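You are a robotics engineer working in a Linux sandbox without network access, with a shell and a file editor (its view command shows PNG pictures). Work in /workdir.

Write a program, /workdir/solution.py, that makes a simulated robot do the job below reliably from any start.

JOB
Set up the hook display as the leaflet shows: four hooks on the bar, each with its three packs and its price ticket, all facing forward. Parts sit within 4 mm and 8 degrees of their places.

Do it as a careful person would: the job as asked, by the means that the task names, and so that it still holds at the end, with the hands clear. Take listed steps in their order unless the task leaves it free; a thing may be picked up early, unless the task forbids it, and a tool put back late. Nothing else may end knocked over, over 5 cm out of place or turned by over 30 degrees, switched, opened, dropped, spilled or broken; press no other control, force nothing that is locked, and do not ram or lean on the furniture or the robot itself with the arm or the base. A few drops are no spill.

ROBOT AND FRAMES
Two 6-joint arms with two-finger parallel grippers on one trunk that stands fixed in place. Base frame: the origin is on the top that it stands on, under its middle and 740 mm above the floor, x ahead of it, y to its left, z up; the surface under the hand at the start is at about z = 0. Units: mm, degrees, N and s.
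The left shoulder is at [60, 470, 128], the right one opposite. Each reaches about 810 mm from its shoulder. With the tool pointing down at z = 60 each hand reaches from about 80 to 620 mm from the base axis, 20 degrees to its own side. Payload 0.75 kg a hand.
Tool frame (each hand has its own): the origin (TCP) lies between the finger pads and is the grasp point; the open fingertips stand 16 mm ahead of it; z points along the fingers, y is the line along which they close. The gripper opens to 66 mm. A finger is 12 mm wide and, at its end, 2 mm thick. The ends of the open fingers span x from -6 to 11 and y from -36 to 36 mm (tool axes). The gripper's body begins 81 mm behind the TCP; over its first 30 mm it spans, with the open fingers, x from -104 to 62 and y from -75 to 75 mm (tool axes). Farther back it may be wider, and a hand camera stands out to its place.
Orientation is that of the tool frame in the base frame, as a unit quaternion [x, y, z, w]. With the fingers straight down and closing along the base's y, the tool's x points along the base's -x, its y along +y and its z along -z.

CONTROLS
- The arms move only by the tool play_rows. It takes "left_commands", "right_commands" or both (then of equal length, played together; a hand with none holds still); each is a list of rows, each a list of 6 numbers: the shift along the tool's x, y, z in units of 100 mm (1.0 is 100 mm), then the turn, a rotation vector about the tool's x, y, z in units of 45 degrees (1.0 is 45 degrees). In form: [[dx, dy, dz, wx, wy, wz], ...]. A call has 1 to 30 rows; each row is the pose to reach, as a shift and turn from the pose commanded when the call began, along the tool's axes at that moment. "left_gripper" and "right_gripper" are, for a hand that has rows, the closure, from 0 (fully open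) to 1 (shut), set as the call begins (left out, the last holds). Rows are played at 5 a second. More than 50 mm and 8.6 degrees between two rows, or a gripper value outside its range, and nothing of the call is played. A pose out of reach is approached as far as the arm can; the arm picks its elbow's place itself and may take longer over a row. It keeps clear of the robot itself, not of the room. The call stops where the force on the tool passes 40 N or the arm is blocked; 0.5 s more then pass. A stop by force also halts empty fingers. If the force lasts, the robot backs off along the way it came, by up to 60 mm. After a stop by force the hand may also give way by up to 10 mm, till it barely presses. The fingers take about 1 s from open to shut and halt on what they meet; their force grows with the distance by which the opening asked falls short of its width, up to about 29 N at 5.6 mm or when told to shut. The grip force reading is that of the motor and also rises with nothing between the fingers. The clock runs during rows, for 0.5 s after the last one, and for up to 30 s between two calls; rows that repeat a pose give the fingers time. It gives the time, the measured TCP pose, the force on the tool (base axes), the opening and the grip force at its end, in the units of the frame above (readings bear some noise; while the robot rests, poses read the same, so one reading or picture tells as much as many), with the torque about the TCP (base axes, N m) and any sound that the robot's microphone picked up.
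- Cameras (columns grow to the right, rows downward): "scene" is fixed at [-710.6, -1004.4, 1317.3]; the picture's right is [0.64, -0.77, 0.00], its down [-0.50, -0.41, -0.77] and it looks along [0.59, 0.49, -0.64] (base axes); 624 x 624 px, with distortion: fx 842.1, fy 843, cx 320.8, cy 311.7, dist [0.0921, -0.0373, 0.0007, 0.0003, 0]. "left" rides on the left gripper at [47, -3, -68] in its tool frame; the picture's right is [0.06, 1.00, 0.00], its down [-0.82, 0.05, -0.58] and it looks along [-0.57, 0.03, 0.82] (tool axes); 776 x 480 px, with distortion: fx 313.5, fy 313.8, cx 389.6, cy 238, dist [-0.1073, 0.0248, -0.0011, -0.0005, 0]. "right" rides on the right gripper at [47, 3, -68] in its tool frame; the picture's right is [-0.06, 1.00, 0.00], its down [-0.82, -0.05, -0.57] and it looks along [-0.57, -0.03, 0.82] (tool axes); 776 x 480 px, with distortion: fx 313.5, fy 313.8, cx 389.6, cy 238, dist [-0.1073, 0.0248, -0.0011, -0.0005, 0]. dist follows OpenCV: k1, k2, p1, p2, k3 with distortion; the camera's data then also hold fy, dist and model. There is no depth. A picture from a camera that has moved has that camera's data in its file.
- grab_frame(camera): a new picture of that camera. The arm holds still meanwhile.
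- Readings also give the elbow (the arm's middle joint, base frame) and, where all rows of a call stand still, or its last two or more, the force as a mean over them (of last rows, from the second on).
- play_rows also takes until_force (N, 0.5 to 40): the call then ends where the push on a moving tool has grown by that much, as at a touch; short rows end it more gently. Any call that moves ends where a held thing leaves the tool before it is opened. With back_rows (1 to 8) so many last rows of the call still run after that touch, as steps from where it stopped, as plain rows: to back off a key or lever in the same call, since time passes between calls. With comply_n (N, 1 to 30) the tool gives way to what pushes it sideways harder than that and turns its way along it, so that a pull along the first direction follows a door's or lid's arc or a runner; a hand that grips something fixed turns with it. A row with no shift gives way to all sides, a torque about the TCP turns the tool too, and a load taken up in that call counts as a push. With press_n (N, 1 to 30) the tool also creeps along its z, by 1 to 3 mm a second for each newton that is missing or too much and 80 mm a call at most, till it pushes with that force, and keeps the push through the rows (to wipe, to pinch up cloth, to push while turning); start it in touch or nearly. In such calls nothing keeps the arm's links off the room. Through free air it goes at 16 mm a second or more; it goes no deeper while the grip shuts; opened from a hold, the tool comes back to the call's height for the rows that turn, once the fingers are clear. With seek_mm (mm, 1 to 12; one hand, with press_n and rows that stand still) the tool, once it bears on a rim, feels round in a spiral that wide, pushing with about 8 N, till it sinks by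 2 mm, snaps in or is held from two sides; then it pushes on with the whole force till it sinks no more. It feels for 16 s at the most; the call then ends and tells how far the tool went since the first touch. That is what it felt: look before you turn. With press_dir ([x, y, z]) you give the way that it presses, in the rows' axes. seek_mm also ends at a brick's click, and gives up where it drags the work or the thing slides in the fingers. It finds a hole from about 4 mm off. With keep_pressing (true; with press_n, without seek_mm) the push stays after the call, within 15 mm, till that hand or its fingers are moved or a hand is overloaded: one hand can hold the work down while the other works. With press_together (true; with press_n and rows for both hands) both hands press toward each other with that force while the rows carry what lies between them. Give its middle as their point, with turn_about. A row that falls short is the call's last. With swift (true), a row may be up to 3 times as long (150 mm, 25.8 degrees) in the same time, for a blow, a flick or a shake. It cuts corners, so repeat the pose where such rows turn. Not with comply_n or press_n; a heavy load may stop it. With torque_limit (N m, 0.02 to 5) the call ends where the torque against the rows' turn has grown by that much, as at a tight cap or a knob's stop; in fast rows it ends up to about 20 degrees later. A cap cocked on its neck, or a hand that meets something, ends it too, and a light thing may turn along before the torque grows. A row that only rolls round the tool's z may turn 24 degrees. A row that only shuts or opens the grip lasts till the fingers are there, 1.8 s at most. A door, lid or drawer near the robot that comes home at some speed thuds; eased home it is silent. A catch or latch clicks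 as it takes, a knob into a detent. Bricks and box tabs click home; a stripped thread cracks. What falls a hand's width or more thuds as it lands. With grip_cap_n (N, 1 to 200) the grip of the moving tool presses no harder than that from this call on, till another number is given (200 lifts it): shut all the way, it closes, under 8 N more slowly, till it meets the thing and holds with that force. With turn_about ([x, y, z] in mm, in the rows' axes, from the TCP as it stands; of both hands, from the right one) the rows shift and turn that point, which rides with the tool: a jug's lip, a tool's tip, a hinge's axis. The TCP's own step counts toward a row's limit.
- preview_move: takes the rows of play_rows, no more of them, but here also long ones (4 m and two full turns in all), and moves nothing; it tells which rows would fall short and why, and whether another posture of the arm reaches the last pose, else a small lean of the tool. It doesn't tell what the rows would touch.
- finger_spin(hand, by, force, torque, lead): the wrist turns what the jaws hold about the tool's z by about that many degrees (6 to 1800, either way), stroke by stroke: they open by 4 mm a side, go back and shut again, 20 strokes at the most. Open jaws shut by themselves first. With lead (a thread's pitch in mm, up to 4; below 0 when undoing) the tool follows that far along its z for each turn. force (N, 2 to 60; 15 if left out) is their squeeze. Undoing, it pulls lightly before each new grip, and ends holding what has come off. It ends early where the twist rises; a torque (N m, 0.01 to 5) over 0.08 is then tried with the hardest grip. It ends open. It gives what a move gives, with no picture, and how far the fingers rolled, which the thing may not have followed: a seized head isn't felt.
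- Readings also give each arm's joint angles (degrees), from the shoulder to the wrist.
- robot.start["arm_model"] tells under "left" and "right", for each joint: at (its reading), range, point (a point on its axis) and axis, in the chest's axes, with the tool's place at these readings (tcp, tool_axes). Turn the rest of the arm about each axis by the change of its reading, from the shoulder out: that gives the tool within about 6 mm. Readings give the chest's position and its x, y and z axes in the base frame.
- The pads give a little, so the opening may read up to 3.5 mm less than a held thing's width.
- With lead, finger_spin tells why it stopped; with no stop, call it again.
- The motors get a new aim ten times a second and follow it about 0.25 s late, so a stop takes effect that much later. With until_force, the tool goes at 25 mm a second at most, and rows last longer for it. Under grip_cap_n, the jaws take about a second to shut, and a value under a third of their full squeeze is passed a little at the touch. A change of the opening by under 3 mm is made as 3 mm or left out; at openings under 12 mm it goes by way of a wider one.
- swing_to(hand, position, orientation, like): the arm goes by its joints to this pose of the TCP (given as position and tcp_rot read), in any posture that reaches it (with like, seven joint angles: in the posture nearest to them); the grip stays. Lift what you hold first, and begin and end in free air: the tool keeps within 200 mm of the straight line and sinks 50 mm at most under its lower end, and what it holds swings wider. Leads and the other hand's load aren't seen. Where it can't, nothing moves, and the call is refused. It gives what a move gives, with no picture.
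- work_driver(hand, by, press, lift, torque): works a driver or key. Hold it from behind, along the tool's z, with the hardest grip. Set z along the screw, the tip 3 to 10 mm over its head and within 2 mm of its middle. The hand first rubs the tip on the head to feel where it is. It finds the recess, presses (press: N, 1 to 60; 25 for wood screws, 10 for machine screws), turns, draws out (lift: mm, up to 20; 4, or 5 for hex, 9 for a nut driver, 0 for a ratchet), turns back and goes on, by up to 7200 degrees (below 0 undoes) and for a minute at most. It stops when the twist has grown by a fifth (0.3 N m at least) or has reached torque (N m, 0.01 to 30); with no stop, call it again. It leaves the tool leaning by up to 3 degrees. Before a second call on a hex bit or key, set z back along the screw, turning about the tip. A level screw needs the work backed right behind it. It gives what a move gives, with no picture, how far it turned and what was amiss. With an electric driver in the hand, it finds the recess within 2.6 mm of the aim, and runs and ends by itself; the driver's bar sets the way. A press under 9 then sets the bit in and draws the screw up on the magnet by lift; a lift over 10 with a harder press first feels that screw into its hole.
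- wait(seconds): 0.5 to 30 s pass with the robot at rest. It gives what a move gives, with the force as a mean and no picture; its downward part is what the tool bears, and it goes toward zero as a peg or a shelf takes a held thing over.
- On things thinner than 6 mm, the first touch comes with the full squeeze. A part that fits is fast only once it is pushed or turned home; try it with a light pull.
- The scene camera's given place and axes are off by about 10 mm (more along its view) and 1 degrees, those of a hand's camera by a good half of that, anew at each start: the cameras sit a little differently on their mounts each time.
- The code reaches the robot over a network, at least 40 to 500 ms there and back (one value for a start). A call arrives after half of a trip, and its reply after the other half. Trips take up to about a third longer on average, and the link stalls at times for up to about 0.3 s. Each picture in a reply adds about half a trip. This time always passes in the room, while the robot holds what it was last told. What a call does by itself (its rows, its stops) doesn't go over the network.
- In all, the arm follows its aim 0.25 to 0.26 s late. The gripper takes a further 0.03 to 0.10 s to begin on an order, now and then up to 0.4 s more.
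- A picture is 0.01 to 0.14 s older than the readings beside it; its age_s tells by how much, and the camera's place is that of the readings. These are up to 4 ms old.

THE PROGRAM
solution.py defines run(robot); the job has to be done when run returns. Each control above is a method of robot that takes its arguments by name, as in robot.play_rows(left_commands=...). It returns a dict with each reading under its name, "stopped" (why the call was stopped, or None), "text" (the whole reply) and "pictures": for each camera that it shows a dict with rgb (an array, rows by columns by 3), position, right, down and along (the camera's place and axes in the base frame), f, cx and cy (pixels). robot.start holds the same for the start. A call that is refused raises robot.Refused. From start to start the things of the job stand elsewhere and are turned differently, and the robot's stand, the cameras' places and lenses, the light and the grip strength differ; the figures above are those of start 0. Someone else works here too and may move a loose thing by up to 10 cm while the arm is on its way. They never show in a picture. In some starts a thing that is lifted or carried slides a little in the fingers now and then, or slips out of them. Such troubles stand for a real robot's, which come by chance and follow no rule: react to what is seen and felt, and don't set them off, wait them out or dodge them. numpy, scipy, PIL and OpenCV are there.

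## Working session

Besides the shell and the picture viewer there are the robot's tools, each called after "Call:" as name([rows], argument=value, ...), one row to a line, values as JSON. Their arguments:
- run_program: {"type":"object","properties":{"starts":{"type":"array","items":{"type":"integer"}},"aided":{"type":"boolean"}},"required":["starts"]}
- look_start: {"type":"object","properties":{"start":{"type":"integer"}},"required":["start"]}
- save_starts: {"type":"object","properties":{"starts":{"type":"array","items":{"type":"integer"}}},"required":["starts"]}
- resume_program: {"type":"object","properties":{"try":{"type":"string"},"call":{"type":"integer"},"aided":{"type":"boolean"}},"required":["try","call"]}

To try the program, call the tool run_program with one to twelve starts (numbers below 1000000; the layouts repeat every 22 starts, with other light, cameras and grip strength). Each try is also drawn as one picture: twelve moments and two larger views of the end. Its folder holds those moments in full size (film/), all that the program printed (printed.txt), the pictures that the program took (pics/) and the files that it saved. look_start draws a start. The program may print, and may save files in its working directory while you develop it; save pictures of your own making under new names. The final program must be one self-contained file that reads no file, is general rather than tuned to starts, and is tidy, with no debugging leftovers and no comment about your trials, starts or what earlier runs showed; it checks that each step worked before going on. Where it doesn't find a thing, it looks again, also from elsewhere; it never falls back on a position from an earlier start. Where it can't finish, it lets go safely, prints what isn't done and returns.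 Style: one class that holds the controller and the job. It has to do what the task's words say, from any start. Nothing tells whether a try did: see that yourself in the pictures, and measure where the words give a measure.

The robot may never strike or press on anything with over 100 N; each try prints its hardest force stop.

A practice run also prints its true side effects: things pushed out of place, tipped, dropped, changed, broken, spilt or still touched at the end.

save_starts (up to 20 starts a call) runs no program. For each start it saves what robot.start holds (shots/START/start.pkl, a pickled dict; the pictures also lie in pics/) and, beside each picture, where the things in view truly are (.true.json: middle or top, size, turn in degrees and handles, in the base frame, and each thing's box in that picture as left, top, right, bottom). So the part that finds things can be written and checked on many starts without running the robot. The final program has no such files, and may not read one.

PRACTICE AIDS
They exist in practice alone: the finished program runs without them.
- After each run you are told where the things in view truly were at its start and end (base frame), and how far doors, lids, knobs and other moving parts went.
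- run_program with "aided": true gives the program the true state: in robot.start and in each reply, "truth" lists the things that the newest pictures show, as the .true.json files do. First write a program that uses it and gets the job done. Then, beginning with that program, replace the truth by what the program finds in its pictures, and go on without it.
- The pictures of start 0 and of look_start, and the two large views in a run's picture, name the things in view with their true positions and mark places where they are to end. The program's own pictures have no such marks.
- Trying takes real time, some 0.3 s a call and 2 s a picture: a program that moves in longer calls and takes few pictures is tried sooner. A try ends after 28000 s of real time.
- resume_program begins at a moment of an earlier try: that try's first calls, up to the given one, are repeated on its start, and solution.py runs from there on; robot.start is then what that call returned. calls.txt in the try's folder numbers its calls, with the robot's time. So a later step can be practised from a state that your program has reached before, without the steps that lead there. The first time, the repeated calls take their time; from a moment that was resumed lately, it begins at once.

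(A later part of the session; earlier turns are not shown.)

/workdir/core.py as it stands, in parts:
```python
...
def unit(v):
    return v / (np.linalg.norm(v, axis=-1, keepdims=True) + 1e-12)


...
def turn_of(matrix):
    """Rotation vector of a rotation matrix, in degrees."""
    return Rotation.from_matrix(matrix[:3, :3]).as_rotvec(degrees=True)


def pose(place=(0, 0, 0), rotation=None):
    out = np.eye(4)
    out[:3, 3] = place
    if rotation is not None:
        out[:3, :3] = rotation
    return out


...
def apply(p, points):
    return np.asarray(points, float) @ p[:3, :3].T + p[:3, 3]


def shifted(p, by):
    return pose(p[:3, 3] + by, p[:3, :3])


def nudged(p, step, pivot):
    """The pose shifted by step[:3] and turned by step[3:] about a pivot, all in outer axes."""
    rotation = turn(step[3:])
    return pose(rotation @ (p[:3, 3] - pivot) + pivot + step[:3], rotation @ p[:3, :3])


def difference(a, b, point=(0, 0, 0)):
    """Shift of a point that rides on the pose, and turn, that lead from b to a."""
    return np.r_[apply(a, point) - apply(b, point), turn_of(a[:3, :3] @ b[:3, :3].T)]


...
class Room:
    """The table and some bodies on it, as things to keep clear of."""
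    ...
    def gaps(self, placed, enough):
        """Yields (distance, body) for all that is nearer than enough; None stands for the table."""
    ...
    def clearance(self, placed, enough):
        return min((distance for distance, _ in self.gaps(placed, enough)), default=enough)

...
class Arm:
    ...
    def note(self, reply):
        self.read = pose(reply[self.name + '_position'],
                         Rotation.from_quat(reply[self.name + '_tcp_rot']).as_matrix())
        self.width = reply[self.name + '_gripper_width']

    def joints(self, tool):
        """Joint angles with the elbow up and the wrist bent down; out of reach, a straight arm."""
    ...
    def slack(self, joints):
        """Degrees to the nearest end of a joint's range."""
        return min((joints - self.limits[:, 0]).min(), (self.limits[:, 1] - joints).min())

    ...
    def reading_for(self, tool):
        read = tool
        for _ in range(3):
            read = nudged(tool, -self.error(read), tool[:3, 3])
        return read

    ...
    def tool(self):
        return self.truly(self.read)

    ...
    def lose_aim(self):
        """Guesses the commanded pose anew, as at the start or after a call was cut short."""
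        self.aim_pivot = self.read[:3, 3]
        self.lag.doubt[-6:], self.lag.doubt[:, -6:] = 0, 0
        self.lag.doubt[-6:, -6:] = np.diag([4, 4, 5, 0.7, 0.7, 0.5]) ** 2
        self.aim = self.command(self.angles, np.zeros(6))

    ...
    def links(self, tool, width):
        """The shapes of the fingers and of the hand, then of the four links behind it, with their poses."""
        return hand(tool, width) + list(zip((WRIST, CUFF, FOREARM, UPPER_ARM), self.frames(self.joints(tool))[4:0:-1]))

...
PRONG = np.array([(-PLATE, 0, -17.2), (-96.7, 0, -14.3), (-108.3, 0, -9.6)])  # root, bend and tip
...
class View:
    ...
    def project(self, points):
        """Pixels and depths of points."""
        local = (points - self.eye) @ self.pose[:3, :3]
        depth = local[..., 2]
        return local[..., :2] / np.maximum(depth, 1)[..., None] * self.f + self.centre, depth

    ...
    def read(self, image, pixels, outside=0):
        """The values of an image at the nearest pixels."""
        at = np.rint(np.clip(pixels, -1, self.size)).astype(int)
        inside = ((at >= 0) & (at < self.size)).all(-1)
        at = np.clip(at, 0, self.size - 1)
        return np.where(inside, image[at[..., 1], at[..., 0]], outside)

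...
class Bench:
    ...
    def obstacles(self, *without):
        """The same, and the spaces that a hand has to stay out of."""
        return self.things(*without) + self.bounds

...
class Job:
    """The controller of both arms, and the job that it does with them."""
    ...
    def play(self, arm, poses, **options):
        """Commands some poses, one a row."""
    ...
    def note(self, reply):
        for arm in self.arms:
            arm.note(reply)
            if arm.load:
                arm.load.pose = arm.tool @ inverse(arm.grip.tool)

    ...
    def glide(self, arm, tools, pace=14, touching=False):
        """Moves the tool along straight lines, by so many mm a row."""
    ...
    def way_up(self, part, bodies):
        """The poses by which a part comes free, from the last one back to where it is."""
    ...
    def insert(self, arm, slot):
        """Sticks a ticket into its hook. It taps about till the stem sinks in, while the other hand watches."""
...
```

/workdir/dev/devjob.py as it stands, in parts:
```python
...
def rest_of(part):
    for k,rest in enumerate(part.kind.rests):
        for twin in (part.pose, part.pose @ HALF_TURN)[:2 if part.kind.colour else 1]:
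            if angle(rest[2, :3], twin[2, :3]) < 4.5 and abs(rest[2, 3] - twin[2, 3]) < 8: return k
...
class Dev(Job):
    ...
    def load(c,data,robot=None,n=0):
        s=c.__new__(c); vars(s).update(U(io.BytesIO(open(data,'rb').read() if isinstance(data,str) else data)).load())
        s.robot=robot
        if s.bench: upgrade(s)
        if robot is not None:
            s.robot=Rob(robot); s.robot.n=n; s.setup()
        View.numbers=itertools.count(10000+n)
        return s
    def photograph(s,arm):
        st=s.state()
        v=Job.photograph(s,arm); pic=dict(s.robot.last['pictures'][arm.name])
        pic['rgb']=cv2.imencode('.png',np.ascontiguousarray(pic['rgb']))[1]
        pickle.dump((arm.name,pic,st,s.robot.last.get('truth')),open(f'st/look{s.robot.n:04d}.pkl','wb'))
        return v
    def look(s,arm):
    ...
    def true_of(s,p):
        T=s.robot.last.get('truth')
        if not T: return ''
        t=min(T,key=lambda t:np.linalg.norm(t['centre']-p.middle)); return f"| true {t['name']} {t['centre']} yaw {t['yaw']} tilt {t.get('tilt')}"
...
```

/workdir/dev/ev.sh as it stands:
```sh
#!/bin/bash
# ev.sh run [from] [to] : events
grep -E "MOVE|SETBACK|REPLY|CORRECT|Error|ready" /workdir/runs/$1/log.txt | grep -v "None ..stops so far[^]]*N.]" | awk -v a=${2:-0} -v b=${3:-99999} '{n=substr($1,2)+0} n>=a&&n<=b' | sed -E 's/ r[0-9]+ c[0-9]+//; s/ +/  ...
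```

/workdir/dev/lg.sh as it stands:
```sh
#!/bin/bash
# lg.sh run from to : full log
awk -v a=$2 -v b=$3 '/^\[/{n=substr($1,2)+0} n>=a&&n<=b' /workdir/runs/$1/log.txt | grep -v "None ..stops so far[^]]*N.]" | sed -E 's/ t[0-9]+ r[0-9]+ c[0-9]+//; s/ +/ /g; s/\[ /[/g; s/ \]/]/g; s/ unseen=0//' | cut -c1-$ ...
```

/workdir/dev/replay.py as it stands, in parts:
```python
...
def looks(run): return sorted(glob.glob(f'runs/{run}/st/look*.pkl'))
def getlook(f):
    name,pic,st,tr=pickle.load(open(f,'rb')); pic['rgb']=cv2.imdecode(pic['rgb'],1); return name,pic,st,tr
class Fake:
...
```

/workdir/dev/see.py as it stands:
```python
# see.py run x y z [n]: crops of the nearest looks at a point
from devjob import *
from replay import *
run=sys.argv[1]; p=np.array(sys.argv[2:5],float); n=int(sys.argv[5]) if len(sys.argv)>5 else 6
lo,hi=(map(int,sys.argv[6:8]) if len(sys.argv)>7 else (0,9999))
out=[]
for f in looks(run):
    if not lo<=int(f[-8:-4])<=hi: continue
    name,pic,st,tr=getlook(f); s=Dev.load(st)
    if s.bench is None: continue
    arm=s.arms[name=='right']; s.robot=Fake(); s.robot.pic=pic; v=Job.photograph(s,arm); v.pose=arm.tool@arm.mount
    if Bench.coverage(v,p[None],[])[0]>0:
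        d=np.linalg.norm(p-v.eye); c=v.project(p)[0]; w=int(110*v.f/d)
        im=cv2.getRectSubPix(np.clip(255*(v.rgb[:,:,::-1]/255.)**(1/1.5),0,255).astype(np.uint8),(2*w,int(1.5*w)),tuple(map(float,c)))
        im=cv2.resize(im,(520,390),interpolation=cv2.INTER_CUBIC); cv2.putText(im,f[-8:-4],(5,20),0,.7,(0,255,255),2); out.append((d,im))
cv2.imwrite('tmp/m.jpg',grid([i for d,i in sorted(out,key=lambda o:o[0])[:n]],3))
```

View /workdir/tmp/m.jpg

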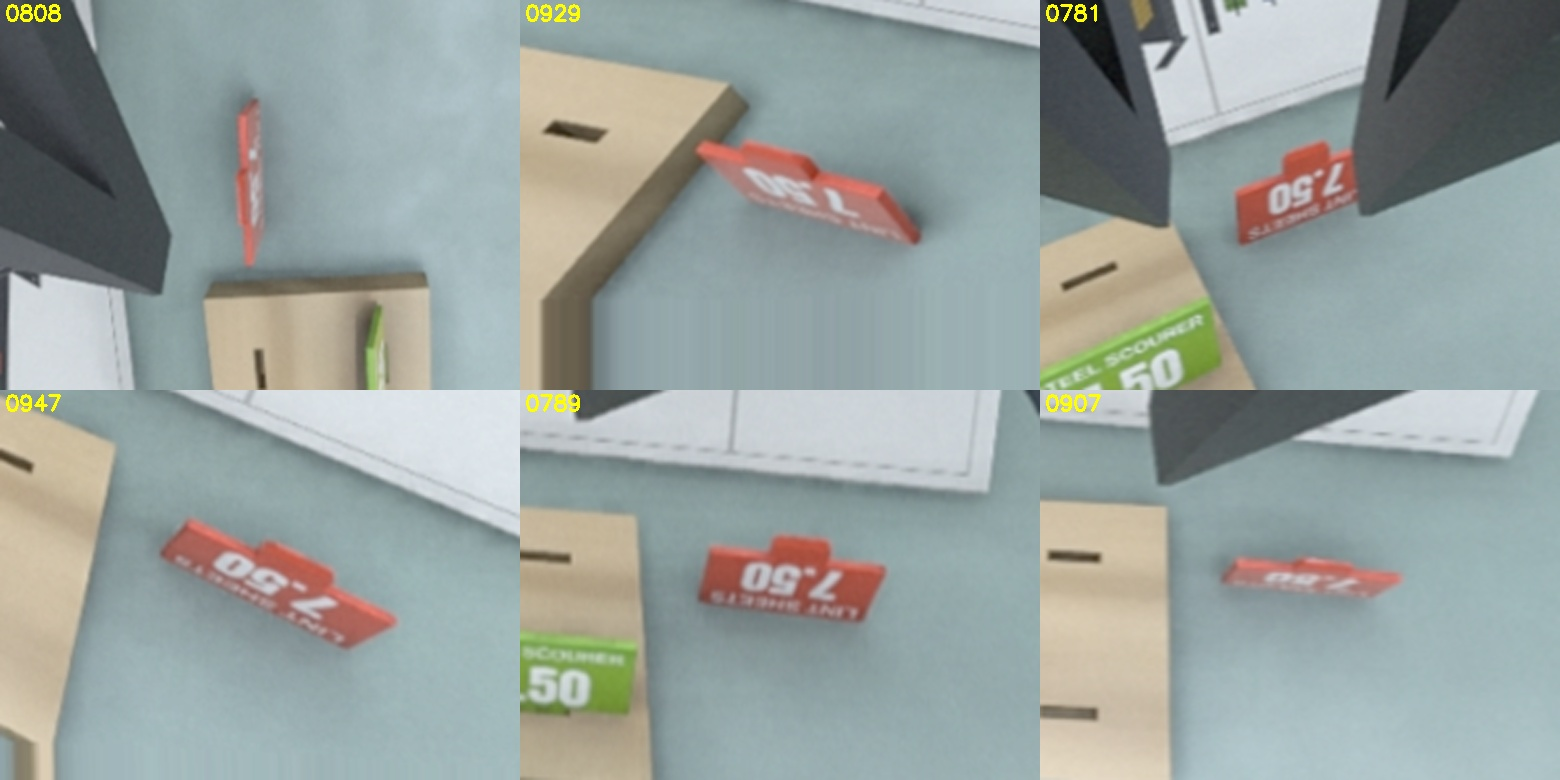

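```bash
cd /workdir && W=170 dev/ev.sh 026_start19 0 400 | head -30; W=170 dev/ev.sh 026_start3 0 400 | head -30; cat dev/replay.py; cat dev/plot.py | head -50
```

```text
[10 t21] ready True [434 34 -0. ] [array([-1.3, -2.2, 1.9, 0.1, -0.4, -0.4]), array([-5.9, 3.3, 12, -0.2, -0.3, -0. ])]
[48 t174] MOVE left red pack [346 -17 69] -> [179 -20 101] cost 1.7 a [0.3 0. -1. ] c [0. 1. 0.] plan 49s
[65 t229] MOVE left yellow pack [285 -42 56] -> [179 79 81] cost 0.7 a [0.3 0. -1. ] c [0. 1. 0.] plan 3.2s
[81 t259] MOVE right yellow pack [491 -112 56] -> [229 -120 81] cost 4.1 a [-0. 0.6 -0.8] c [-1. 0. 0.] plan 2.8s
[101 t296] MOVE right green pack [272 38 51] -> [104 -120 71] cost 0.7 a [0.3 0. -1. ] c [0. 1. 0.] plan 2.1s
[120 t329] MOVE left green pack [304 169 51] -> [179 179 71] cost 1.2 a [0.3 0. -1. ] c [0. 1. 0.] plan 2.0s
[137 t359] MOVE left hook [429 223 50] -> hook 1 cost 2.6 a [0.2 0. -1. ] c [-0. -1. -0.] plan 2.2s
[148 t394] REPLY stopped in row 16 (left hand): the held thing left the tool
[150 t397] SETBACK a hook slipped out of the left hand
[157 t418] MOVE left hook [412 135 16] -> hook 1 cost 3.7 a [0. -0.7 -0.7] c [1. 0. 0.] plan 1.6s
[169 t438] REPLY stopped in row 6 (left hand): the force on the tool passed its limit at 40 N 
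[169 t438] SETBACK the left arm was stopped
[169 t438] MOVE left hook [411 130 19] -> hook 2 cost 2.2 a [0. -0.7 -0.7] c [1. -0. 0.] plan 0.1s
[170 t441] REPLY stopped in row 6 (left hand): the force on the tool passed its limit at 40 N 
[170 t441] SETBACK the left arm was stopped
[170 t441] MOVE left hook [411 128 20] -> hook 3 cost 2.3 a [0. -0.7 -0.7] c [1. -0. 0.] plan 0.1s
[171 t446] REPLY stopped in row 6 (left hand): the force on the tool passed its limit at 40 N 
[171 t446] SETBACK the left arm was stopped
[171 t446] MOVE left hook [410 126 22] -> hook 2 cost 3.2 a [0. -0.7 -0.7] c [1. -0. 0.] plan 0.0s
[172 t448] REPLY stopped in row 6 (left hand): the force on the tool passed its limit at 45 N 
[172 t448] SETBACK the left arm was stopped
[173 t454] REPLY stopped in row 6 (left hand): the force on the tool passed its limit at 40 N 
[174 t468] REPLY stopped in row 7 (left hand): the force on the tool passed its limit at 40 N 
[175 t471] REPLY stopped in row 6 (left hand): the force on the tool passed its limit at 40 N 
[10 t19] ready True [438 -18 0. ] [array([7.3, 2.1, -2.8, 0.1, -0.4, -0.5]), array([-4.5, -0.3, -0.1, -0.1, -0.2, 0.4])]
[30 t103] MOVE right red pack [360 -94 67] -> [208 -98 101] cost 1.4 a [0.3 0. -1. ] c [-0. -1. -0.] plan 61s
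[48 t168] MOVE left blue pack [643 92 61] -> [158 176 91] cost 4.1 a [0. -0.6 -0.8] c [1. 0. 0.] plan 2.6s
[68 t210] MOVE right blue pack [301 -113 61] -> [108 -98 91] cost 1.3 a [0.3 0. -1. ] c [0. 1. 0.] plan 2.6s
[86 t249] MOVE right hook [294 64 21] -> [147 -278 31] cost 2.8 a [0.1 0. -1. ] c [-0. -1. -0.] plan 2.4s
[107 t284] MOVE left hook [429 159 16] -> [371 523 31] cost 9.0 a [-0.4 -0.6 -0.7] c [0.9 -0.2 -0.3] plan 3.3s
[122 t321] SETBACK the left arm finds no clear route
[122 t321] MOVE left hook [431 164 51] -> [400 501 31] cost 5.1 a [-0.1 -0.7 -0.7] c [1. -0.1 -0. ] plan 1.1s
[122 t321] SETBACK the left arm finds no clear route
[122 t321] MOVE left hook [431 164 51] -> [376 -3.6 31] cost 5.6 a [-0.1 -0.7 -0.7] c [1. -0.1 -0. ] plan 1.1s
[122 t321] SETBACK the left arm finds no clear route
[122 t321] MOVE left hook [431 164 51] -> [367 -0.9 31] cost 3.6 a [-0.1 -0.7 -0.7] c [1. -0.1 -0. ] plan 1.2s
[122 t321] SETBACK the left arm finds no clear route
[122 t321] MOVE left hook [431 164 51] -> [376 503 31] cost 4.0 a [-0.1 -0.7 -0.7] c [1. -0.1 -0. ] plan 1.0s
[122 t321] SETBACK the left arm finds no clear route
 if COUNT[str(e)]>4 or sum(COUNT.values())>12: raise SystemError('dev cap')
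SystemError: dev cap
# replay.py run [from] [to] [-v] [-o]: runs the perception on saved looks in sequence
from devjob import *
import glob,json,re
def looks(run): return sorted(glob.glob(f'runs/{run}/st/look*.pkl'))
def getlook(f):
    name,pic,st,tr=pickle.load(open(f,'rb')); pic['rgb']=cv2.imdecode(pic['rgb'],1); return name,pic,st,tr
class Fake:
    n=0;t=0;last={}
    def grab_frame(s,camera): return {'pictures':{camera:s.pic}}
def truth0(run):
    s=int(run.split('start')[1])%22
    return pickle.load(open(f'shots/{s}/start.pkl','rb')),[t for t in json.load(open(f'shots/{s}/pics/000_scene.true.json'))]
def alltruth(run):
    T=[]
    for f in looks(run):
        for t in pickle.load(open(f,'rb'))[3] or []:
            if not any(np.linalg.norm(np.subtract(t['centre'],u['centre']))<3 for u in T): T.append(t)
    return T
NAMES={'scourer pack':'green pack','rim block pack':'blue pack','lint sheet pack':'red pack','display hook':'hook'}
def compare(B,T,all=False):
    g=[t for t in T if t['name']=='green price ticket']
    off=np.array([g[0]['centre'][0]+23,g[0]['centre'][1]+413,0])-B.origin
    for p in B.parts:
        t=min(T,key=lambda t:np.linalg.norm(t['centre']-p.middle-off)); d=p.middle+off-t['centre']; y=wrap(bearing(p.pose[:3,0])-90-t['yaw'])
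        if p.kind.colour=='yellow' and np.linalg.norm(d)>20: bad=p.unsure
        else: bad=np.linalg.norm(d[:2])>5 or abs(d[2])>6 or (abs(y)>5 and p.pose[2,2]>.9) or p.unsure or p.pose[2,2]<.997
        if bad or all: print('  ',p.kind,p.middle,'rest',B.rest_of(p),'front %.1f near %.0f doubt %.2f'%(p.front,p.nearest,p.doubt_left),'|',t['name'],d,round(y),t.get('tilt'))
def replay(run,a=0,b=99999,verbose=False,ov=False):
    j=None; t0=time.process_time(); done=None;k=0
    for f in looks(run):
        n=int(f[-8:-4])
        if not a<=n<=b: continue
        name,pic,st,tr=getlook(f); s=Dev.load(st,None,n)
        if s.bench is None: last=(name,pic); continue
        if j is None:
            j=s; j.robot=Fake(); j.f=sys.stdout if verbose else open(os.devnull,'w'); j.t0=time.time()
            if a==0: j.bench=Bench(j.bench.origin,j.arms,j.dice)
        for x,y in zip(j.arms,s.arms): x.read,x.width=y.read,y.width
        j.robot.pic=pic; j.robot.n=n; j.robot.last={'pictures':{name:pic}}; k+=1
        arm=j.arms[name=='right']
        if ov or verbose:
            j.photograph=lambda arm:Job.photograph(j,arm); os.chdir('tmp'); os.makedirs('ov',exist_ok=True); j.look(arm); os.chdir('..')
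        else: j.photograph=lambda arm:Job.photograph(j,arm); Job.look(j,arm)
        if done is None and not j.bench.missing() and not any(p.unsure for p in j.bench.parts): done=k
    print(run,'looks',k,'done after',done,'cpu %.0f'%(time.process_time()-t0),'missing',list(map(str,j.bench.missing())))
    return j
if __name__=='__main__':
    A=[x for x in sys.argv[1:] if x[0]!='-']
    j=replay(A[0],*map(int,A[1:]),verbose='-v' in sys.argv)
    compare(j.bench,alltruth(A[0]),'-a' in sys.argv)
    print('  ',[(n,b.pose[:2,3]-j.bench.origin[:2],round(bearing(b.pose[:3,0]),1).item(),j.bench.leeway[n][:2]) for n,b in j.bench.fixtures.items()])
from devjob import *
COL={'green':(0,170,0),'blue':(255,80,0),'red':(0,0,230),'yellow':(0,200,230),None:(90,90,90)}
def plot(B,title='',extra=()):
    S=.5; im=np.full((400,700,3),255,np.uint8)
    P=lambda p:np.c_[(700-p[:,1])*S,(760-p[:,0])*S]
    for b in [B.display]+B.fixed+B.parts+list(extra):
        c=COL[b.kind.colour] if isinstance(b,Part) else (230,230,230) if b is B.display else (170,150,150)
        for so in b.shape.solids:
            cv2.fillConvexPoly(im,cv2.convexHull((P(apply(b.pose,so.corners))*8).astype(np.int32)),c,shift=3)
        if isinstance(b,Part) and b.kind.name=='pack':
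            q=P(apply(b.pose,[(0,0,0),(-30,0,0)])).astype(int); cv2.line(im,tuple(q[0]),tuple(q[1]),(0,0,0),1)
    cv2.putText(im,title,(5,15),0,.5,(0,0,0),1); return im
if __name__=='__main__':
    cv2.imwrite('tmp/m.png',grid([plot(Dev.load(f'runs/{r}/st/surveyed.pkl').bench,r) for r in sys.argv[1:]],2))
```

```bash
cd /workdir && ls runs/026_start19/st | tr '\n' ' ' | cut -c1-400; cat > tmp/t1.py <<'E'
import sys; sys.path.insert(0,'dev')
from devjob import *
for f,p0 in (('runs/026_start19/st/0157.pkl',(412,135,16)),('runs/026_start3/st/0107.pkl',(429,159,16))):
    s=Dev.load(f); B=s.bench
    p=min(B.parts,key=lambda p:np.linalg.norm(p.middle-p0))
    print(B.origin,p.pose[:3,3]-B.origin,turn_of(p.pose),apply(p.pose,PRONG)-B.origin,B.rest_of(p))
    room=Room(B.obstacles(p))
    print([(round(d,1),b is B.stand) for d,b in room.gaps([(p.shape,p.pose)],20)])
    w=s.way_up(p,B.obstacles(p)); print([(a-p.pose)[:3,3] for a in w])
E
python tmp/t1.py; python dev/see.py 026_start19 440 135 10 6 150 170
```

```text
0010.pkl 0057.pkl 0065.pkl 0073.pkl 0081.pkl 0093.pkl 0101.pkl 0112.pkl 0120.pkl 0130.pkl 0137.pkl 0146.pkl 0150.pkl 0168.pkl 0169.pkl 0170.pkl 0171.pkl look0003.pkl look0007.pkl look0010.pkl look0012.pkl look0015.pkl look0017.pkl look0019.pkl look0021.pkl look0024.pkl look0026.pkl look0029.pkl look0032.pkl look0034.pkl look0037.pkl look0040.pkl look0042.pkl look0044.pkl look0046.pkl look0048.pkl Traceback (most recent call last):
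  File "/workdir/tmp/t1.py", line 4, in <module>
    s=Dev.load(f); B=s.bench
  File "/workdir/dev/devjob.py", line 68, in load
    s=c.__new__(c); vars(s).update(U(io.BytesIO(open(data,'rb').read() if isinstance(data,str) else data)).load())
                                                ~~~~^^^^^^^^^^^
FileNotFoundError: [Errno 2] No such file or directory: 'runs/026_start19/st/0157.pkl'
```

View /workdir/tmp/m.jpg

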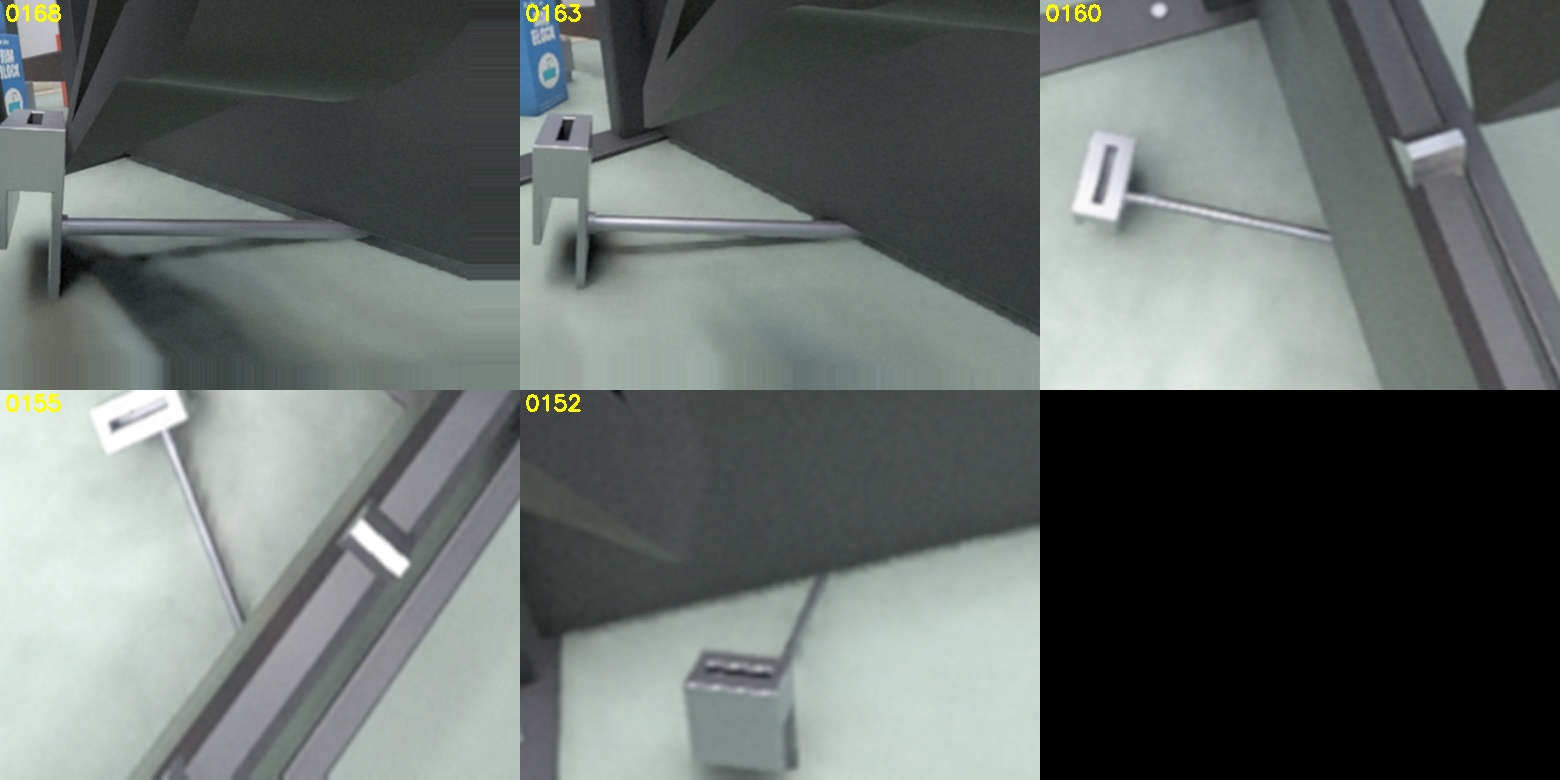

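```bash
cd /workdir && W=260 dev/lg.sh 026_start19 157 172; sed -n 160,176p runs/026_start19/calls.txt | cut -c1-250; cat > tmp/t1.py <<'E'
import sys; sys.path.insert(0,'dev')
from devjob import *
from replay import *
run='026_start19'
ims=[]
for n in (160,163,168):
    name,pic,st,tr=getlook(f'runs/{run}/st/look{n:04d}.pkl'); s=Dev.load(st); arm=s.arms[name=='right']; s.robot=Fake(); s.robot.pic=pic
    s.photograph=lambda arm:Job.photograph(s,arm)
    v=Job.look(s,arm); B=s.bench
    print(n,arm.tool[:3,3]-B.origin,arm.read[:3,3],arm.aim[:3,3],v.located,v.eye-B.origin,[ (t['centre'],t['yaw'],t.get('tilt')) for t in tr if 'hook' in t['name'] and abs(t['centre'][1]-135)<30])
    im=np.clip(255*(v.rgb[:,:,::-1]/255.)**(1/2.),0,255).astype(np.uint8); im=cv2.resize(im,None,fx=3,fy=3,interpolation=cv2.INTER_CUBIC)
    for z,c in ((0,(0,0,255)),(2.5,(0,255,0)),(6,(255,0,0)),(10,(0,255,255))):
        for y in range(40,190,10):
            q=v.project(B.origin+(13,y,z))[0]; cv2.circle(im,tuple((q*3+1).round().astype(int)),1,c,-1)
    c=v.project(B.origin+(13,110,5))[0]*3
    ims.append(cv2.getRectSubPix(im,(900,600),tuple(map(float,c))))
cv2.imwrite('tmp/m.jpg',np.hstack(ims[:2]))
E
python tmp/t1.py
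```

```text
[157] look left 0.4s loc=1 [-0.1 -1. 0.2 0. -0. 0.1] unseen=28
[157] MOVE left hook [412.3 135.4 16.5] -> hook 1 cost 3.7 approach [0. -0.7 -0.7] closing [1. 0. 0.] plan 1.6s
[160] look left 0.4s loc=1 [0. -0.6 -0.4 0.1 0. 0.] unseen=28
[163] look left 0.3s loc=1 [-0.3 -1.3 0.3 -0.2 0. 0.4] unseen=28
[165] settle(1.6) [0.6 1.1 -1.7 -0.1 -0.3 0.1] -> [0. 0.6 -0.4 -0. 0.1 0.1] in 1
[168] look left 0.4s loc=1 [-0.9 -1.6 0.9 -0.3 0.1 0.1] unseen=28 inhand=[0. 0.1 -0.3 0.2 0.3 -1.4] w=15.8
[168] took hook w 15.8
[169 t438] REPLY stopped in row 6 (left hand): the force on the tool passed its limit at 40 N (the readings are from after the stop); the commanded pose is now the measured one ['stopped in row 6 (left hand): the force on the tool passed its limit at 40 N (the
[169] SETBACK the left arm was stopped
[169] Setback: the left arm was stopped.
[169] MOVE left hook [411.9 130.5 19.8] -> hook 2 cost 2.2 approach [0. -0.7 -0.7] closing [1. -0. 0.] plan 0.1s
[170 t441] REPLY stopped in row 6 (left hand): the force on the tool passed its limit at 40 N (the readings are from after the stop); the commanded pose is now the measured one ['stopped in row 6 (left hand): the force on the tool passed its limit at 40 N (the
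[170] SETBACK the left arm was stopped
[170] Setback: the left arm was stopped.
[170] MOVE left hook [411.1 128.3 20.9] -> hook 3 cost 2.3 approach [0. -0.7 -0.7] closing [1. -0. 0.] plan 0.1s
[171 t446] REPLY stopped in row 6 (left hand): the force on the tool passed its limit at 40 N (the readings are from after the stop); the commanded pose is now the measured one ['stopped in row 6 (left hand): the force on the tool passed its limit at 40 N (the
[171] SETBACK the left arm was stopped
[171] Setback: the left arm was stopped.
[171] MOVE left hook [410.4 126.1 22.2] -> hook 2 cost 3.2 approach [0. -0.7 -0.7] closing [1. -0. 0.] plan 0.0s
[172 t448] REPLY stopped in row 6 (left hand): the force on the tool passed its limit at 45 N (the readings are from after the stop); the commanded pose is now the measured one ['stopped in row 6 (left hand): the force on the tool passed its limit at 45 N (the
[172] SETBACK the left arm was stopped
[172] Setback: the left arm was stopped.
160 423.9 s grab_frame
161 425.7 s play_rows
162 429.6 s play_rows
163 429.7 s grab_frame
164 432.2 s play_rows
165 433.0 s play_rows
166 434.2 s play_rows
167 435.4 s play_rows
168 435.5 s grab_frame
169 438.3 s play_rows
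170 440.8 s play_rows
171 446.0 s play_rows
172 448.2 s play_rows
173 454.2 s play_rows
174 468.0 s play_rows
175 471.2 s play_rows
160 [-28.2  82.8 243.4] [406.3 119.4 244.1] [407.4 120.5 254.6] True [-34.4  45.5 314.6] [([412.0, 135.0, 16.0], 64.0, 9)]
163 [-74.   80.2  77.5] [359.3 117.2  76.1] [361.  118.3  84.6] True [-99.2   4.8  90.8] [([412.0, 135.0, 16.0], 64.0, 9)]
168 [-66.7 113.1  47.6] [366.7 151.7  45.3] [370.3 148.7  88.9] True [-94.4  38.9  62.7] [([412.0, 134.0, 16.0], 64.0, 9)]
```

View /workdir/tmp/m.jpg

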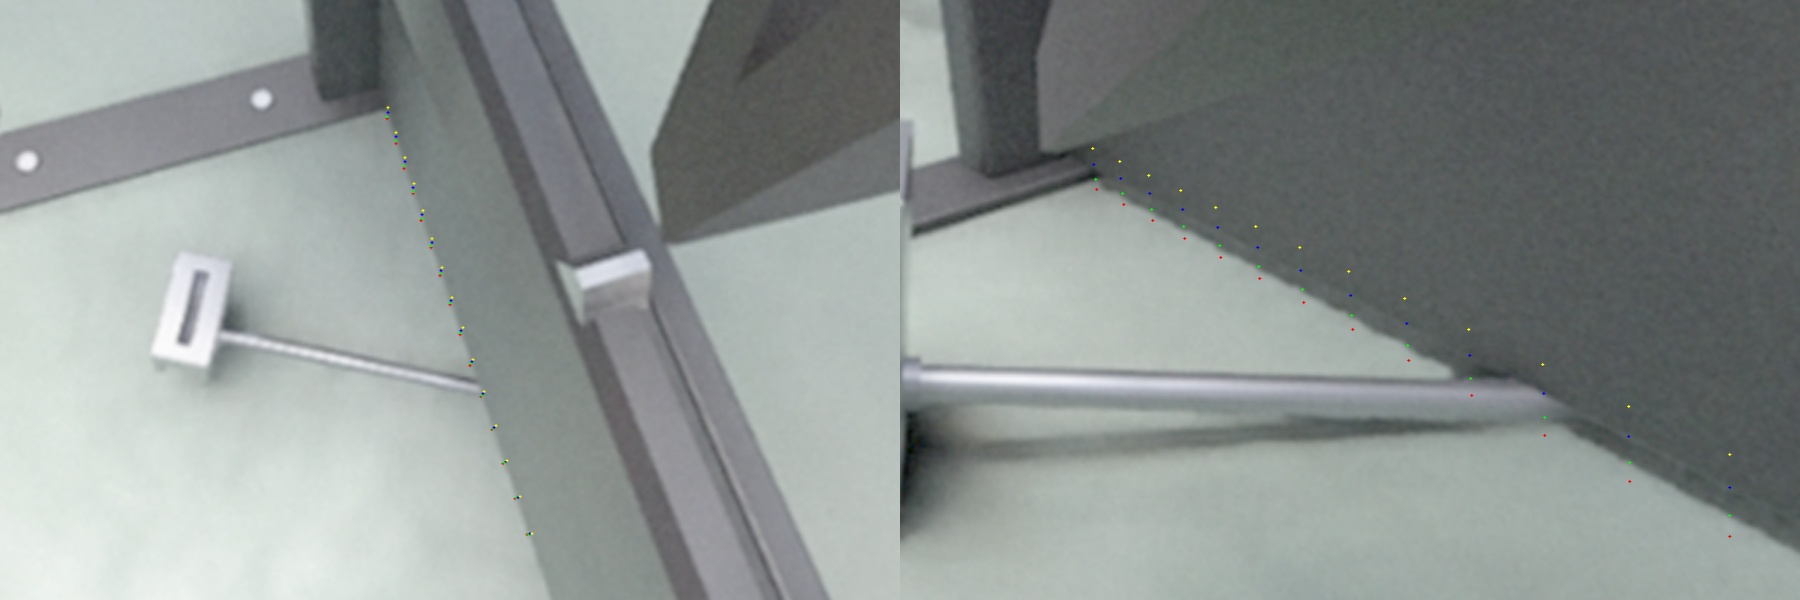

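```bash
cd /workdir && W=200 dev/lg.sh 026_start3 107 122 | head -14; sed -n 112,123p runs/026_start3/calls.txt; ls runs/026_start3/st | tail -8
cat > solution.py <<'E'
import sys; sys.path.insert(0,'/workdir/dev')
from devjob import *
def run(robot):
    j=Dev.load('/workdir/runs/026_start19/st/0168.pkl',robot,166)
    arm=j.arms[0]; j.note(robot.start); arm.lose_aim(); p=arm.load
    d=unit(p.pose[:3,0]*[1,1,0]); print(d, arm.read[:3,3], robot.start['left_contact_force'])
    for k in range(10):
        try: j.play(arm,[shifted(arm.aim,d*3),shifted(arm.aim,d*6)])
        except Setback as e: print(e); break
        r=j.robot.last; print(k,arm.read[:3,3],r['left_contact_force'],arm.width)
    j.look(arm); print(j.true_of(p))
E
```

```text
[107] look right 0.2s loc=0 unseen=28
[107] PUT hook [107.8 -249.1 15.4] err [-0.4 -0.3 -1.2 0.1 0.1 -0.1] seen True | true display hook [105.0, -246.0, 16.0] yaw -127.0 tilt 9
[107] MOVE left hook [429.1 159.9 16.4] -> [371.4 523.2 31.2] cost 9.0 approach [-0.4 -0.6 -0.7] closing [0.9 -0.2 -0.3] plan 3.3s
[112] look left 0.4s loc=1 [0.7 -0.2 -0.1 -0.1 0.1 -0.] unseen=28
[116] look left 0.3s loc=1 [0.3 -0. -0.1 0.1 0.1 0.1] unseen=28
[119] settle(1.6) [-0.5 2. 1.1 0. -0.1 -0.1] -> [-0.3 0.1 0. -0.5 -0.1 0.2] in 2
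[122] look left 0.8s loc=1 [0.3 -0.8 -0.9 0.1 0.3 -0.3] unseen=28 inhand=[-0.7 3.5 2.4 12.8 2.4 1.3] w=16.3
[122] took hook w 16.3
[122] SETBACK the left arm finds no clear route
[122] Setback: the left arm finds no clear route.
[122] MOVE left hook [431.3 164.4 51.3] -> [400.5 501.9 31.2] cost 5.1 approach [-0.1 -0.7 -0.7] closing [1. -0.1 -0.] plan 1.1s
[122] SETBACK the left arm finds no clear route
[122] Setback: the left arm finds no clear route.
[122] MOVE left hook [431.3 164.4 51.3] -> [376.7 -3.6 31.2] cost 5.6 approach [-0.1 -0.7 -0.7] closing [1. -0.1 -0.] plan 1.1s
112 301.2 s grab_frame
113 304.6 s play_rows
114 310.4 s play_rows
115 312.4 s play_rows
116 312.6 s grab_frame
117 316.7 s play_rows
118 317.7 s play_rows
119 318.7 s play_rows
120 319.9 s play_rows
121 321.3 s play_rows
122 321.6 s grab_frame
look0089.pkl
look0092.pkl
look0100.pkl
look0102.pkl
look0107.pkl
look0112.pkl
look0116.pkl
look0122.pkl
```

Call:
resume_program(try="026_start19", call=166, aided=true)

```text
start 19: the program ran to its end; ended at 439 s after 5 calls; force stops 1, the hardest at 40 N; side effects: hd hook is still touched; picture: runs/027_start19/film.png
truly, at the start (base frame, mm): display hook middle [453.0, 449.0, 23.0], turned 175.0 degrees; green price ticket middle [412.0, -378.0, 27.0], turned -90.0 degrees; scourer pack middle [293.0, -281.0, 52.0], turned 155.0 degrees; scourer pack middle [306.0, 169.0, 52.0], turned -47.0 degrees; scourer pack middle [273.0, 39.0, 52.0], turned 53.0 degrees; display hook middle [212.0, 452.0, 23.0], turned 167.0 degrees; blue price ticket middle [412.0, -282.0, 27.0], turned -90.0 degrees; rim block pack middle [646.0, 260.0, 62.0], turned 128.0 degrees; rim block pack middle [178.0, -192.0, 62.0], turned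 111.0 degrees; rim block pack middle [411.0, 341.0, 62.0], turned 37.0 degrees; display hook middle [422.0, 221.0, 56.0], turned 79.0 degrees; red price ticket middle [468.0, -378.0, 27.0], turned -90.0 degrees; lint sheet pack middle [347.0, -17.0, 67.0], turned 180.0 degrees; lint sheet pack middle [236.0, 279.0, 67.0], turned -179.0 degrees; lint sheet pack middle [553.0, 446.0, 67.0], turned 168.0 degrees; display hook middle [340.0, 421.0, 23.0], turned -71.0 degrees
truly, at the end (base frame, mm): display hook middle [453.0, 449.0, 23.0], turned 175.0 degrees; green price ticket middle [412.0, -378.0, 27.0], turned -90.0 degrees; scourer pack middle [293.0, -281.0, 52.0], turned 155.0 degrees; scourer pack middle [176.0, 178.0, 52.0], turned -80.0 degrees; scourer pack middle [105.0, -119.0, 52.0], turned -144.0 degrees; display hook middle [212.0, 452.0, 23.0], turned 167.0 degrees; blue price ticket middle [412.0, -282.0, 27.0], turned -90.0 degrees; rim block pack middle [646.0, 260.0, 62.0], turned 128.0 degrees; rim block pack middle [178.0, -192.0, 62.0], turned 111.0 degrees; rim block pack middle [411.0, 341.0, 62.0], turned 37.0 degrees; display hook middle [411.0, 133.0, 16.0], turned 65.0 degrees; red price ticket middle [468.0, -378.0, 27.0], turned -90.0 degrees; lint sheet pack middle [181.0, -23.0, 67.0], turned 90.0 degrees; lint sheet pack middle [236.0, 279.0, 67.0], turned -179.0 degrees; lint sheet pack middle [553.0, 446.0, 67.0], turned 168.0 degrees; display hook middle [340.0, 421.0, 23.0], turned -71.0 degrees
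[-0.9  0.4  0. ] [367.  152.2  45.3] [1.7, -1.9, 0.2]
0 [366.5 152.   45.2] [9.6, -13.6, 0.5] 15.8
1 [365.9 152.   45. ] [16.6, -20.6, -0.8] 16.0
2 [365.5 151.7  45. ] [23.2, -25.3, 0.0] 16.2
the left arm was stopped
| true display hook [411.0, 134.0, 16.0] yaw 65.0 tilt 9
```

```bash
cd /workdir && cat > solution.py <<'E'
import sys; sys.path.insert(0,'/workdir/dev')
from devjob import *
def run(robot):
    j=Dev.load('/workdir/runs/026_start3/st/0122.pkl',robot,120)
    arm=j.arms[0]; j.note(robot.start); arm.lose_aim(); p=arm.load
    j.look(arm); print(apply(p.pose,PRONG)-j.bench.origin,arm.angles)
    d=unit(p.pose[:3,0]*[1,1,0]); print(d, arm.read[:3,3], robot.start['left_contact_force'])
    t0=arm.tool
    for k in range(14):
        try: j.glide(arm,[shifted(t0,d*10*(k+1)+Z*5)],5,True)
        except Setback as e: print(e); break
        r=j.robot.last; print(k,arm.tool[:3,3]-t0[:3,3],r['left_contact_force'],arm.width,arm.slack(arm.angles).round())
    j.look(arm); print(j.true_of(p),apply(p.pose,PRONG)-j.bench.origin)
E
```

```text
(no output)
```

Call:
resume_program(try="026_start3", call=120, aided=true)

```text
start 3: the program ran to its end; ended at 366 s after 18 calls; force stops 0; side effects: hd hook is still touched; picture: runs/028_start3/film.png
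truly, at the start (base frame, mm): display hook middle [379.0, 354.0, 23.0], turned -91.0 degrees; green price ticket middle [412.0, -428.0, 27.0], turned -90.0 degrees; scourer pack middle [306.0, -495.0, 52.0], turned 29.0 degrees; scourer pack middle [190.0, 389.0, 52.0], turned -71.0 degrees; scourer pack middle [253.0, -213.0, 52.0], turned -99.0 degrees; display hook middle [627.0, 407.0, 23.0], turned 156.0 degrees; blue price ticket middle [412.0, -332.0, 27.0], turned -90.0 degrees; rim block pack middle [639.0, 96.0, 62.0], turned -24.0 degrees; rim block pack middle [298.0, -110.0, 62.0], turned 27.0 degrees; rim block pack middle [574.0, 294.0, 62.0], turned -131.0 degrees; display hook middle [423.0, 166.0, 23.0], turned -116.0 degrees; red price ticket middle [468.0, -428.0, 27.0], turned -90.0 degrees; lint sheet pack middle [357.0, -91.0, 67.0], turned -80.0 degrees; lint sheet pack middle [196.0, 528.0, 67.0], turned -141.0 degrees; lint sheet pack middle [254.0, 453.0, 67.0], turned -10.0 degrees; display hook middle [291.0, 68.0, 23.0], turned 176.0 degrees
truly, at the end (base frame, mm): display hook middle [379.0, 354.0, 23.0], turned -91.0 degrees; green price ticket middle [412.0, -428.0, 27.0], turned -90.0 degrees; scourer pack middle [306.0, -495.0, 52.0], turned 29.0 degrees; scourer pack middle [190.0, 389.0, 52.0], turned -71.0 degrees; scourer pack middle [253.0, -213.0, 52.0], turned -99.0 degrees; display hook middle [627.0, 407.0, 23.0], turned 156.0 degrees; blue price ticket middle [412.0, -332.0, 27.0], turned -90.0 degrees; rim block pack middle [156.0, 183.0, 62.0], turned -61.0 degrees; rim block pack middle [107.0, -95.0, 62.0], turned -139.0 degrees; rim block pack middle [574.0, 294.0, 62.0], turned -131.0 degrees; display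 hook middle [452.0, 145.0, 45.0], turned -128.0 degrees; red price ticket middle [468.0, -428.0, 27.0], turned -90.0 degrees; lint sheet pack middle [205.0, -95.0, 67.0], turned -84.0 degrees; lint sheet pack middle [196.0, 528.0, 67.0], turned -141.0 degrees; lint sheet pack middle [254.0, 453.0, 67.0], turned -10.0 degrees; display hook middle [105.0, -246.0, 16.0], turned -127.0 degrees
[[ 25.4 162.6  10.7]
 [-48.4 210.   23.1]
 [-57.7 215.9  29. ]] [-24.1  66.8  37.5 -37.5  96.8 102.1]
[ 0.8 -0.5 -0. ] [476.2 151.6  27.8] [6.3, -3.8, -0.2]
0 [ 3.9 -8.9  6.3] [-8.9, 2.6, -0.3] 16.0 9.0
1 [ 11.2 -14.9   7.8] [-12.9, 2.1, 0.1] 16.0 4.0
2 [ 18.8 -20.8   6.4] [-9.2, 1.3, 0.4] 15.6 -5.0
3 [ 24.4 -24.4  25.5] [-12.9, 1.9, 3.7] 15.6 -8.0
4 [ 24.5 -24.   15.1] [-2.2, -1.6, 1.6] 16.0 -8.0
5 [ 22.4 -22.4   4.1] [2.1, -1.3, -0.2] 16.0 -6.0
6 [ 25.8 -24.5  21. ] [-11.6, 4.0, 3.0] 15.6 -9.0
7 [ 22.5 -24.   -0.4] [5.6, -2.2, 2.9] 15.6 -6.0
8 [ 23.8 -24.8  14.6] [-8.4, 4.1, 3.1] 15.6 -8.0
9 [ 23.2 -24.7  -0.6] [6.9, -2.2, 4.2] 15.6 -6.0
10 [ 23.7 -26.7  13.9] [-3.2, 1.1, 3.2] 15.6 -7.0
11 [ 23.  -28.5   6.7] [-0.5, -0.6, 1.5] 15.6 -6.0
12 [ 21.  -27.4  -0.4] [2.5, -1.2, 0.4] 15.6 -5.0
13 [ 23.7 -31.3  16.2] [-7.9, 4.5, 3.0] 15.6 -7.0
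| true display hook [452.0, 145.0, 45.0] yaw -128.0 tilt 8 [[ 47.2 134.3  28.5]
 [-21.1 188.7  43.2]
 [-29.7 195.4  49.4]]
```

```bash
cd /workdir && cat > tmp/t2.py <<'E'
import sys; sys.path.insert(0,'dev')
from devjob import *
from replay import *
f=looks('028_start3')[0]
name,pic,st,tr=getlook(f); s=Dev.load(st); arm=s.arms[0]; s.robot=Fake(); s.robot.pic=pic
s.photograph=lambda arm:Job.photograph(s,arm)
Job.look(s,arm); B=s.bench; p=arm.load
a,b=apply(p.pose,PRONG[:2]); piv=a+(b-a)*(B.origin[0]+15.5-a[0])/(b-a)[0]; d=unit(p.pose[:3,0]*[1,1,0])
room=Room(B.obstacles())
for yaw in (30,45,60):
    out=[]
    for k in range(0,11):
        t=nudged(shifted(arm.tool,d*10*k),np.r_[0,0,3,0,0,yaw*k/10],piv)
        out.append((round(arm.slack(arm.joints(arm.reading_for(t)))),round(room.clearance(arm.links(t,16),30))))
    print(yaw,out)
E
python tmp/t2.py
```

```text
30 [(12, 3), (11, 3), (10, 4), (9, 5), (8, 6), (8, 6), (7, 7), (6, 6), (6, 7), (6, 6), (6, 5)]
45 [(12, 3), (12, 3), (12, 3), (13, 4), (13, 4), (14, 0), (15, -3), (16, -8), (17, -12), (19, -13), (20, -15)]
60 [(12, 3), (13, 3), (14, 3), (16, 3), (18, -3), (19, -9), (21, -11), (24, -14), (26, -20), (28, -14), (31, -14)]
```

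```bash
cd /workdir && cat > solution.py <<'E'
import sys; sys.path.insert(0,'/workdir/dev')
from devjob import *
def run(robot):
    j=Dev.load('/workdir/runs/026_start3/st/0122.pkl',robot,120)
    arm=j.arms[0]; j.note(robot.start); arm.lose_aim(); p=arm.load; B=j.bench
    j.look(arm)
    a,b=apply(p.pose,PRONG[:2]); piv=a+(b-a)*(B.origin[0]+15.5-a[0])/(b-a)[0]; d=unit(p.pose[:3,0]*[1,1,0])
    t0=arm.tool
    for k in range(1,22):
        try: j.glide(arm,[nudged(shifted(t0,d*5*k),np.r_[0,0,4,0,0,35*k/20],piv)],5,k>12)
        except Setback as e: print(e); break
        r=j.robot.last
        if k>10: print(k,apply(p.pose,PRONG[1])-B.origin,r['left_contact_force'],arm.width)
    j.look(arm); print(j.true_of(p),apply(p.pose,PRONG)-j.bench.origin)
E
```

```text
(no output)
```

Call:
resume_program(try="026_start3", call=120, aided=true)

```text
start 3: the program ran to its end; ended at 350 s after 20 calls; force stops 0; side effects: hd hook is still touched; picture: runs/029_start3/film.png
truly, at the start (base frame, mm): display hook middle [379.0, 354.0, 23.0], turned -91.0 degrees; green price ticket middle [412.0, -428.0, 27.0], turned -90.0 degrees; scourer pack middle [306.0, -495.0, 52.0], turned 29.0 degrees; scourer pack middle [190.0, 389.0, 52.0], turned -71.0 degrees; scourer pack middle [253.0, -213.0, 52.0], turned -99.0 degrees; display hook middle [627.0, 407.0, 23.0], turned 156.0 degrees; blue price ticket middle [412.0, -332.0, 27.0], turned -90.0 degrees; rim block pack middle [639.0, 96.0, 62.0], turned -24.0 degrees; rim block pack middle [298.0, -110.0, 62.0], turned 27.0 degrees; rim block pack middle [574.0, 294.0, 62.0], turned -131.0 degrees; display hook middle [423.0, 166.0, 23.0], turned -116.0 degrees; red price ticket middle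 [468.0, -428.0, 27.0], turned -90.0 degrees; lint sheet pack middle [357.0, -91.0, 67.0], turned -80.0 degrees; lint sheet pack middle [196.0, 528.0, 67.0], turned -141.0 degrees; lint sheet pack middle [254.0, 453.0, 67.0], turned -10.0 degrees; display hook middle [291.0, 68.0, 23.0], turned 176.0 degrees
truly, at the end (base frame, mm): display hook middle [379.0, 354.0, 23.0], turned -91.0 degrees; green price ticket middle [412.0, -428.0, 27.0], turned -90.0 degrees; scourer pack middle [306.0, -495.0, 52.0], turned 29.0 degrees; scourer pack middle [190.0, 389.0, 52.0], turned -71.0 degrees; scourer pack middle [253.0, -213.0, 52.0], turned -99.0 degrees; display hook middle [627.0, 407.0, 23.0], turned 156.0 degrees; blue price ticket middle [412.0, -332.0, 27.0], turned -90.0 degrees; rim block pack middle [156.0, 183.0, 62.0], turned -61.0 degrees; rim block pack middle [107.0, -95.0, 62.0], turned -139.0 degrees; rim block pack middle [574.0, 294.0, 62.0], turned -131.0 degrees; display hook middle [490.0, 154.0, 32.0], turned -105.0 degrees; red price ticket middle [468.0, -428.0, 27.0], turned -90.0 degrees; lint sheet pack middle [205.0, -95.0, 67.0], turned -84.0 degrees; lint sheet pack middle [196.0, 528.0, 67.0], turned -141.0 degrees; lint sheet pack middle [254.0, 453.0, 67.0], turned -10.0 degrees; display hook middle [105.0, -246.0, 16.0], turned -127.0 degrees
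11 [ -0.1 177.7  28.7] [-8.4, 1.6, 0.7] 15.6
12 [  1.8 176.   27.6] [8.0, -4.5, -2.5] 15.6
13 [  9.8 176.5  28. ] [-8.9, 2.8, -0.2] 15.6
14 [  9.8 174.8  29.3] [-8.2, 2.8, -1.1] 15.6
15 [  9.6 173.   28.6] [-3.5, -0.1, -1.0] 15.6
16 [  9.4 170.4  28.1] [-1.0, 0.1, -1.1] 15.6
17 [  9.3 169.3  26.6] [-7.0, 1.1, -1.8] 15.6
the left arm is not where it was sent
| true display hook [490.0, 154.0, 32.0] yaw -105.0 tilt 12 [[ 93.4 158.4  12.3]
 [ 10.4 180.9  33.6]
 [  0.4 183.4  40.6]]
```

```bash
cd /workdir && cat > solution.py <<'E'
import sys; sys.path.insert(0,'/workdir/dev')
from devjob import *
def run(robot):
    j=Dev.load('/workdir/runs/026_start3/st/0122.pkl',robot,120)
    arm=j.arms[0]; j.note(robot.start); arm.lose_aim(); p=arm.load; B=j.bench
    j.look(arm)
    a,b=apply(p.pose,PRONG[:2]); piv=a+(b-a)*(B.origin[0]+15.5-a[0])/(b-a)[0]; d=unit(p.pose[:3,0]*[1,1,0])
    t0=arm.tool
    for k in range(1,22):
        goal=nudged(shifted(t0,d*5*k),np.r_[0,0,4,0,0,35*k/20],piv)
        try: j.glide(arm,[goal],5,k>12)
        except Setback as e: print(e); break
        finally:
            r=j.robot.last
            if k>10: print(k,apply(p.pose,PRONG[1])-B.origin,r['left_contact_force'],r['left_wrist_torque'],arm.angles,arm.joints(arm.reading_for(goal))-arm.angles,difference(arm.aim,arm.read)[:3])
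    print(r['text'][:200])
E
```

```text
(no output)
```

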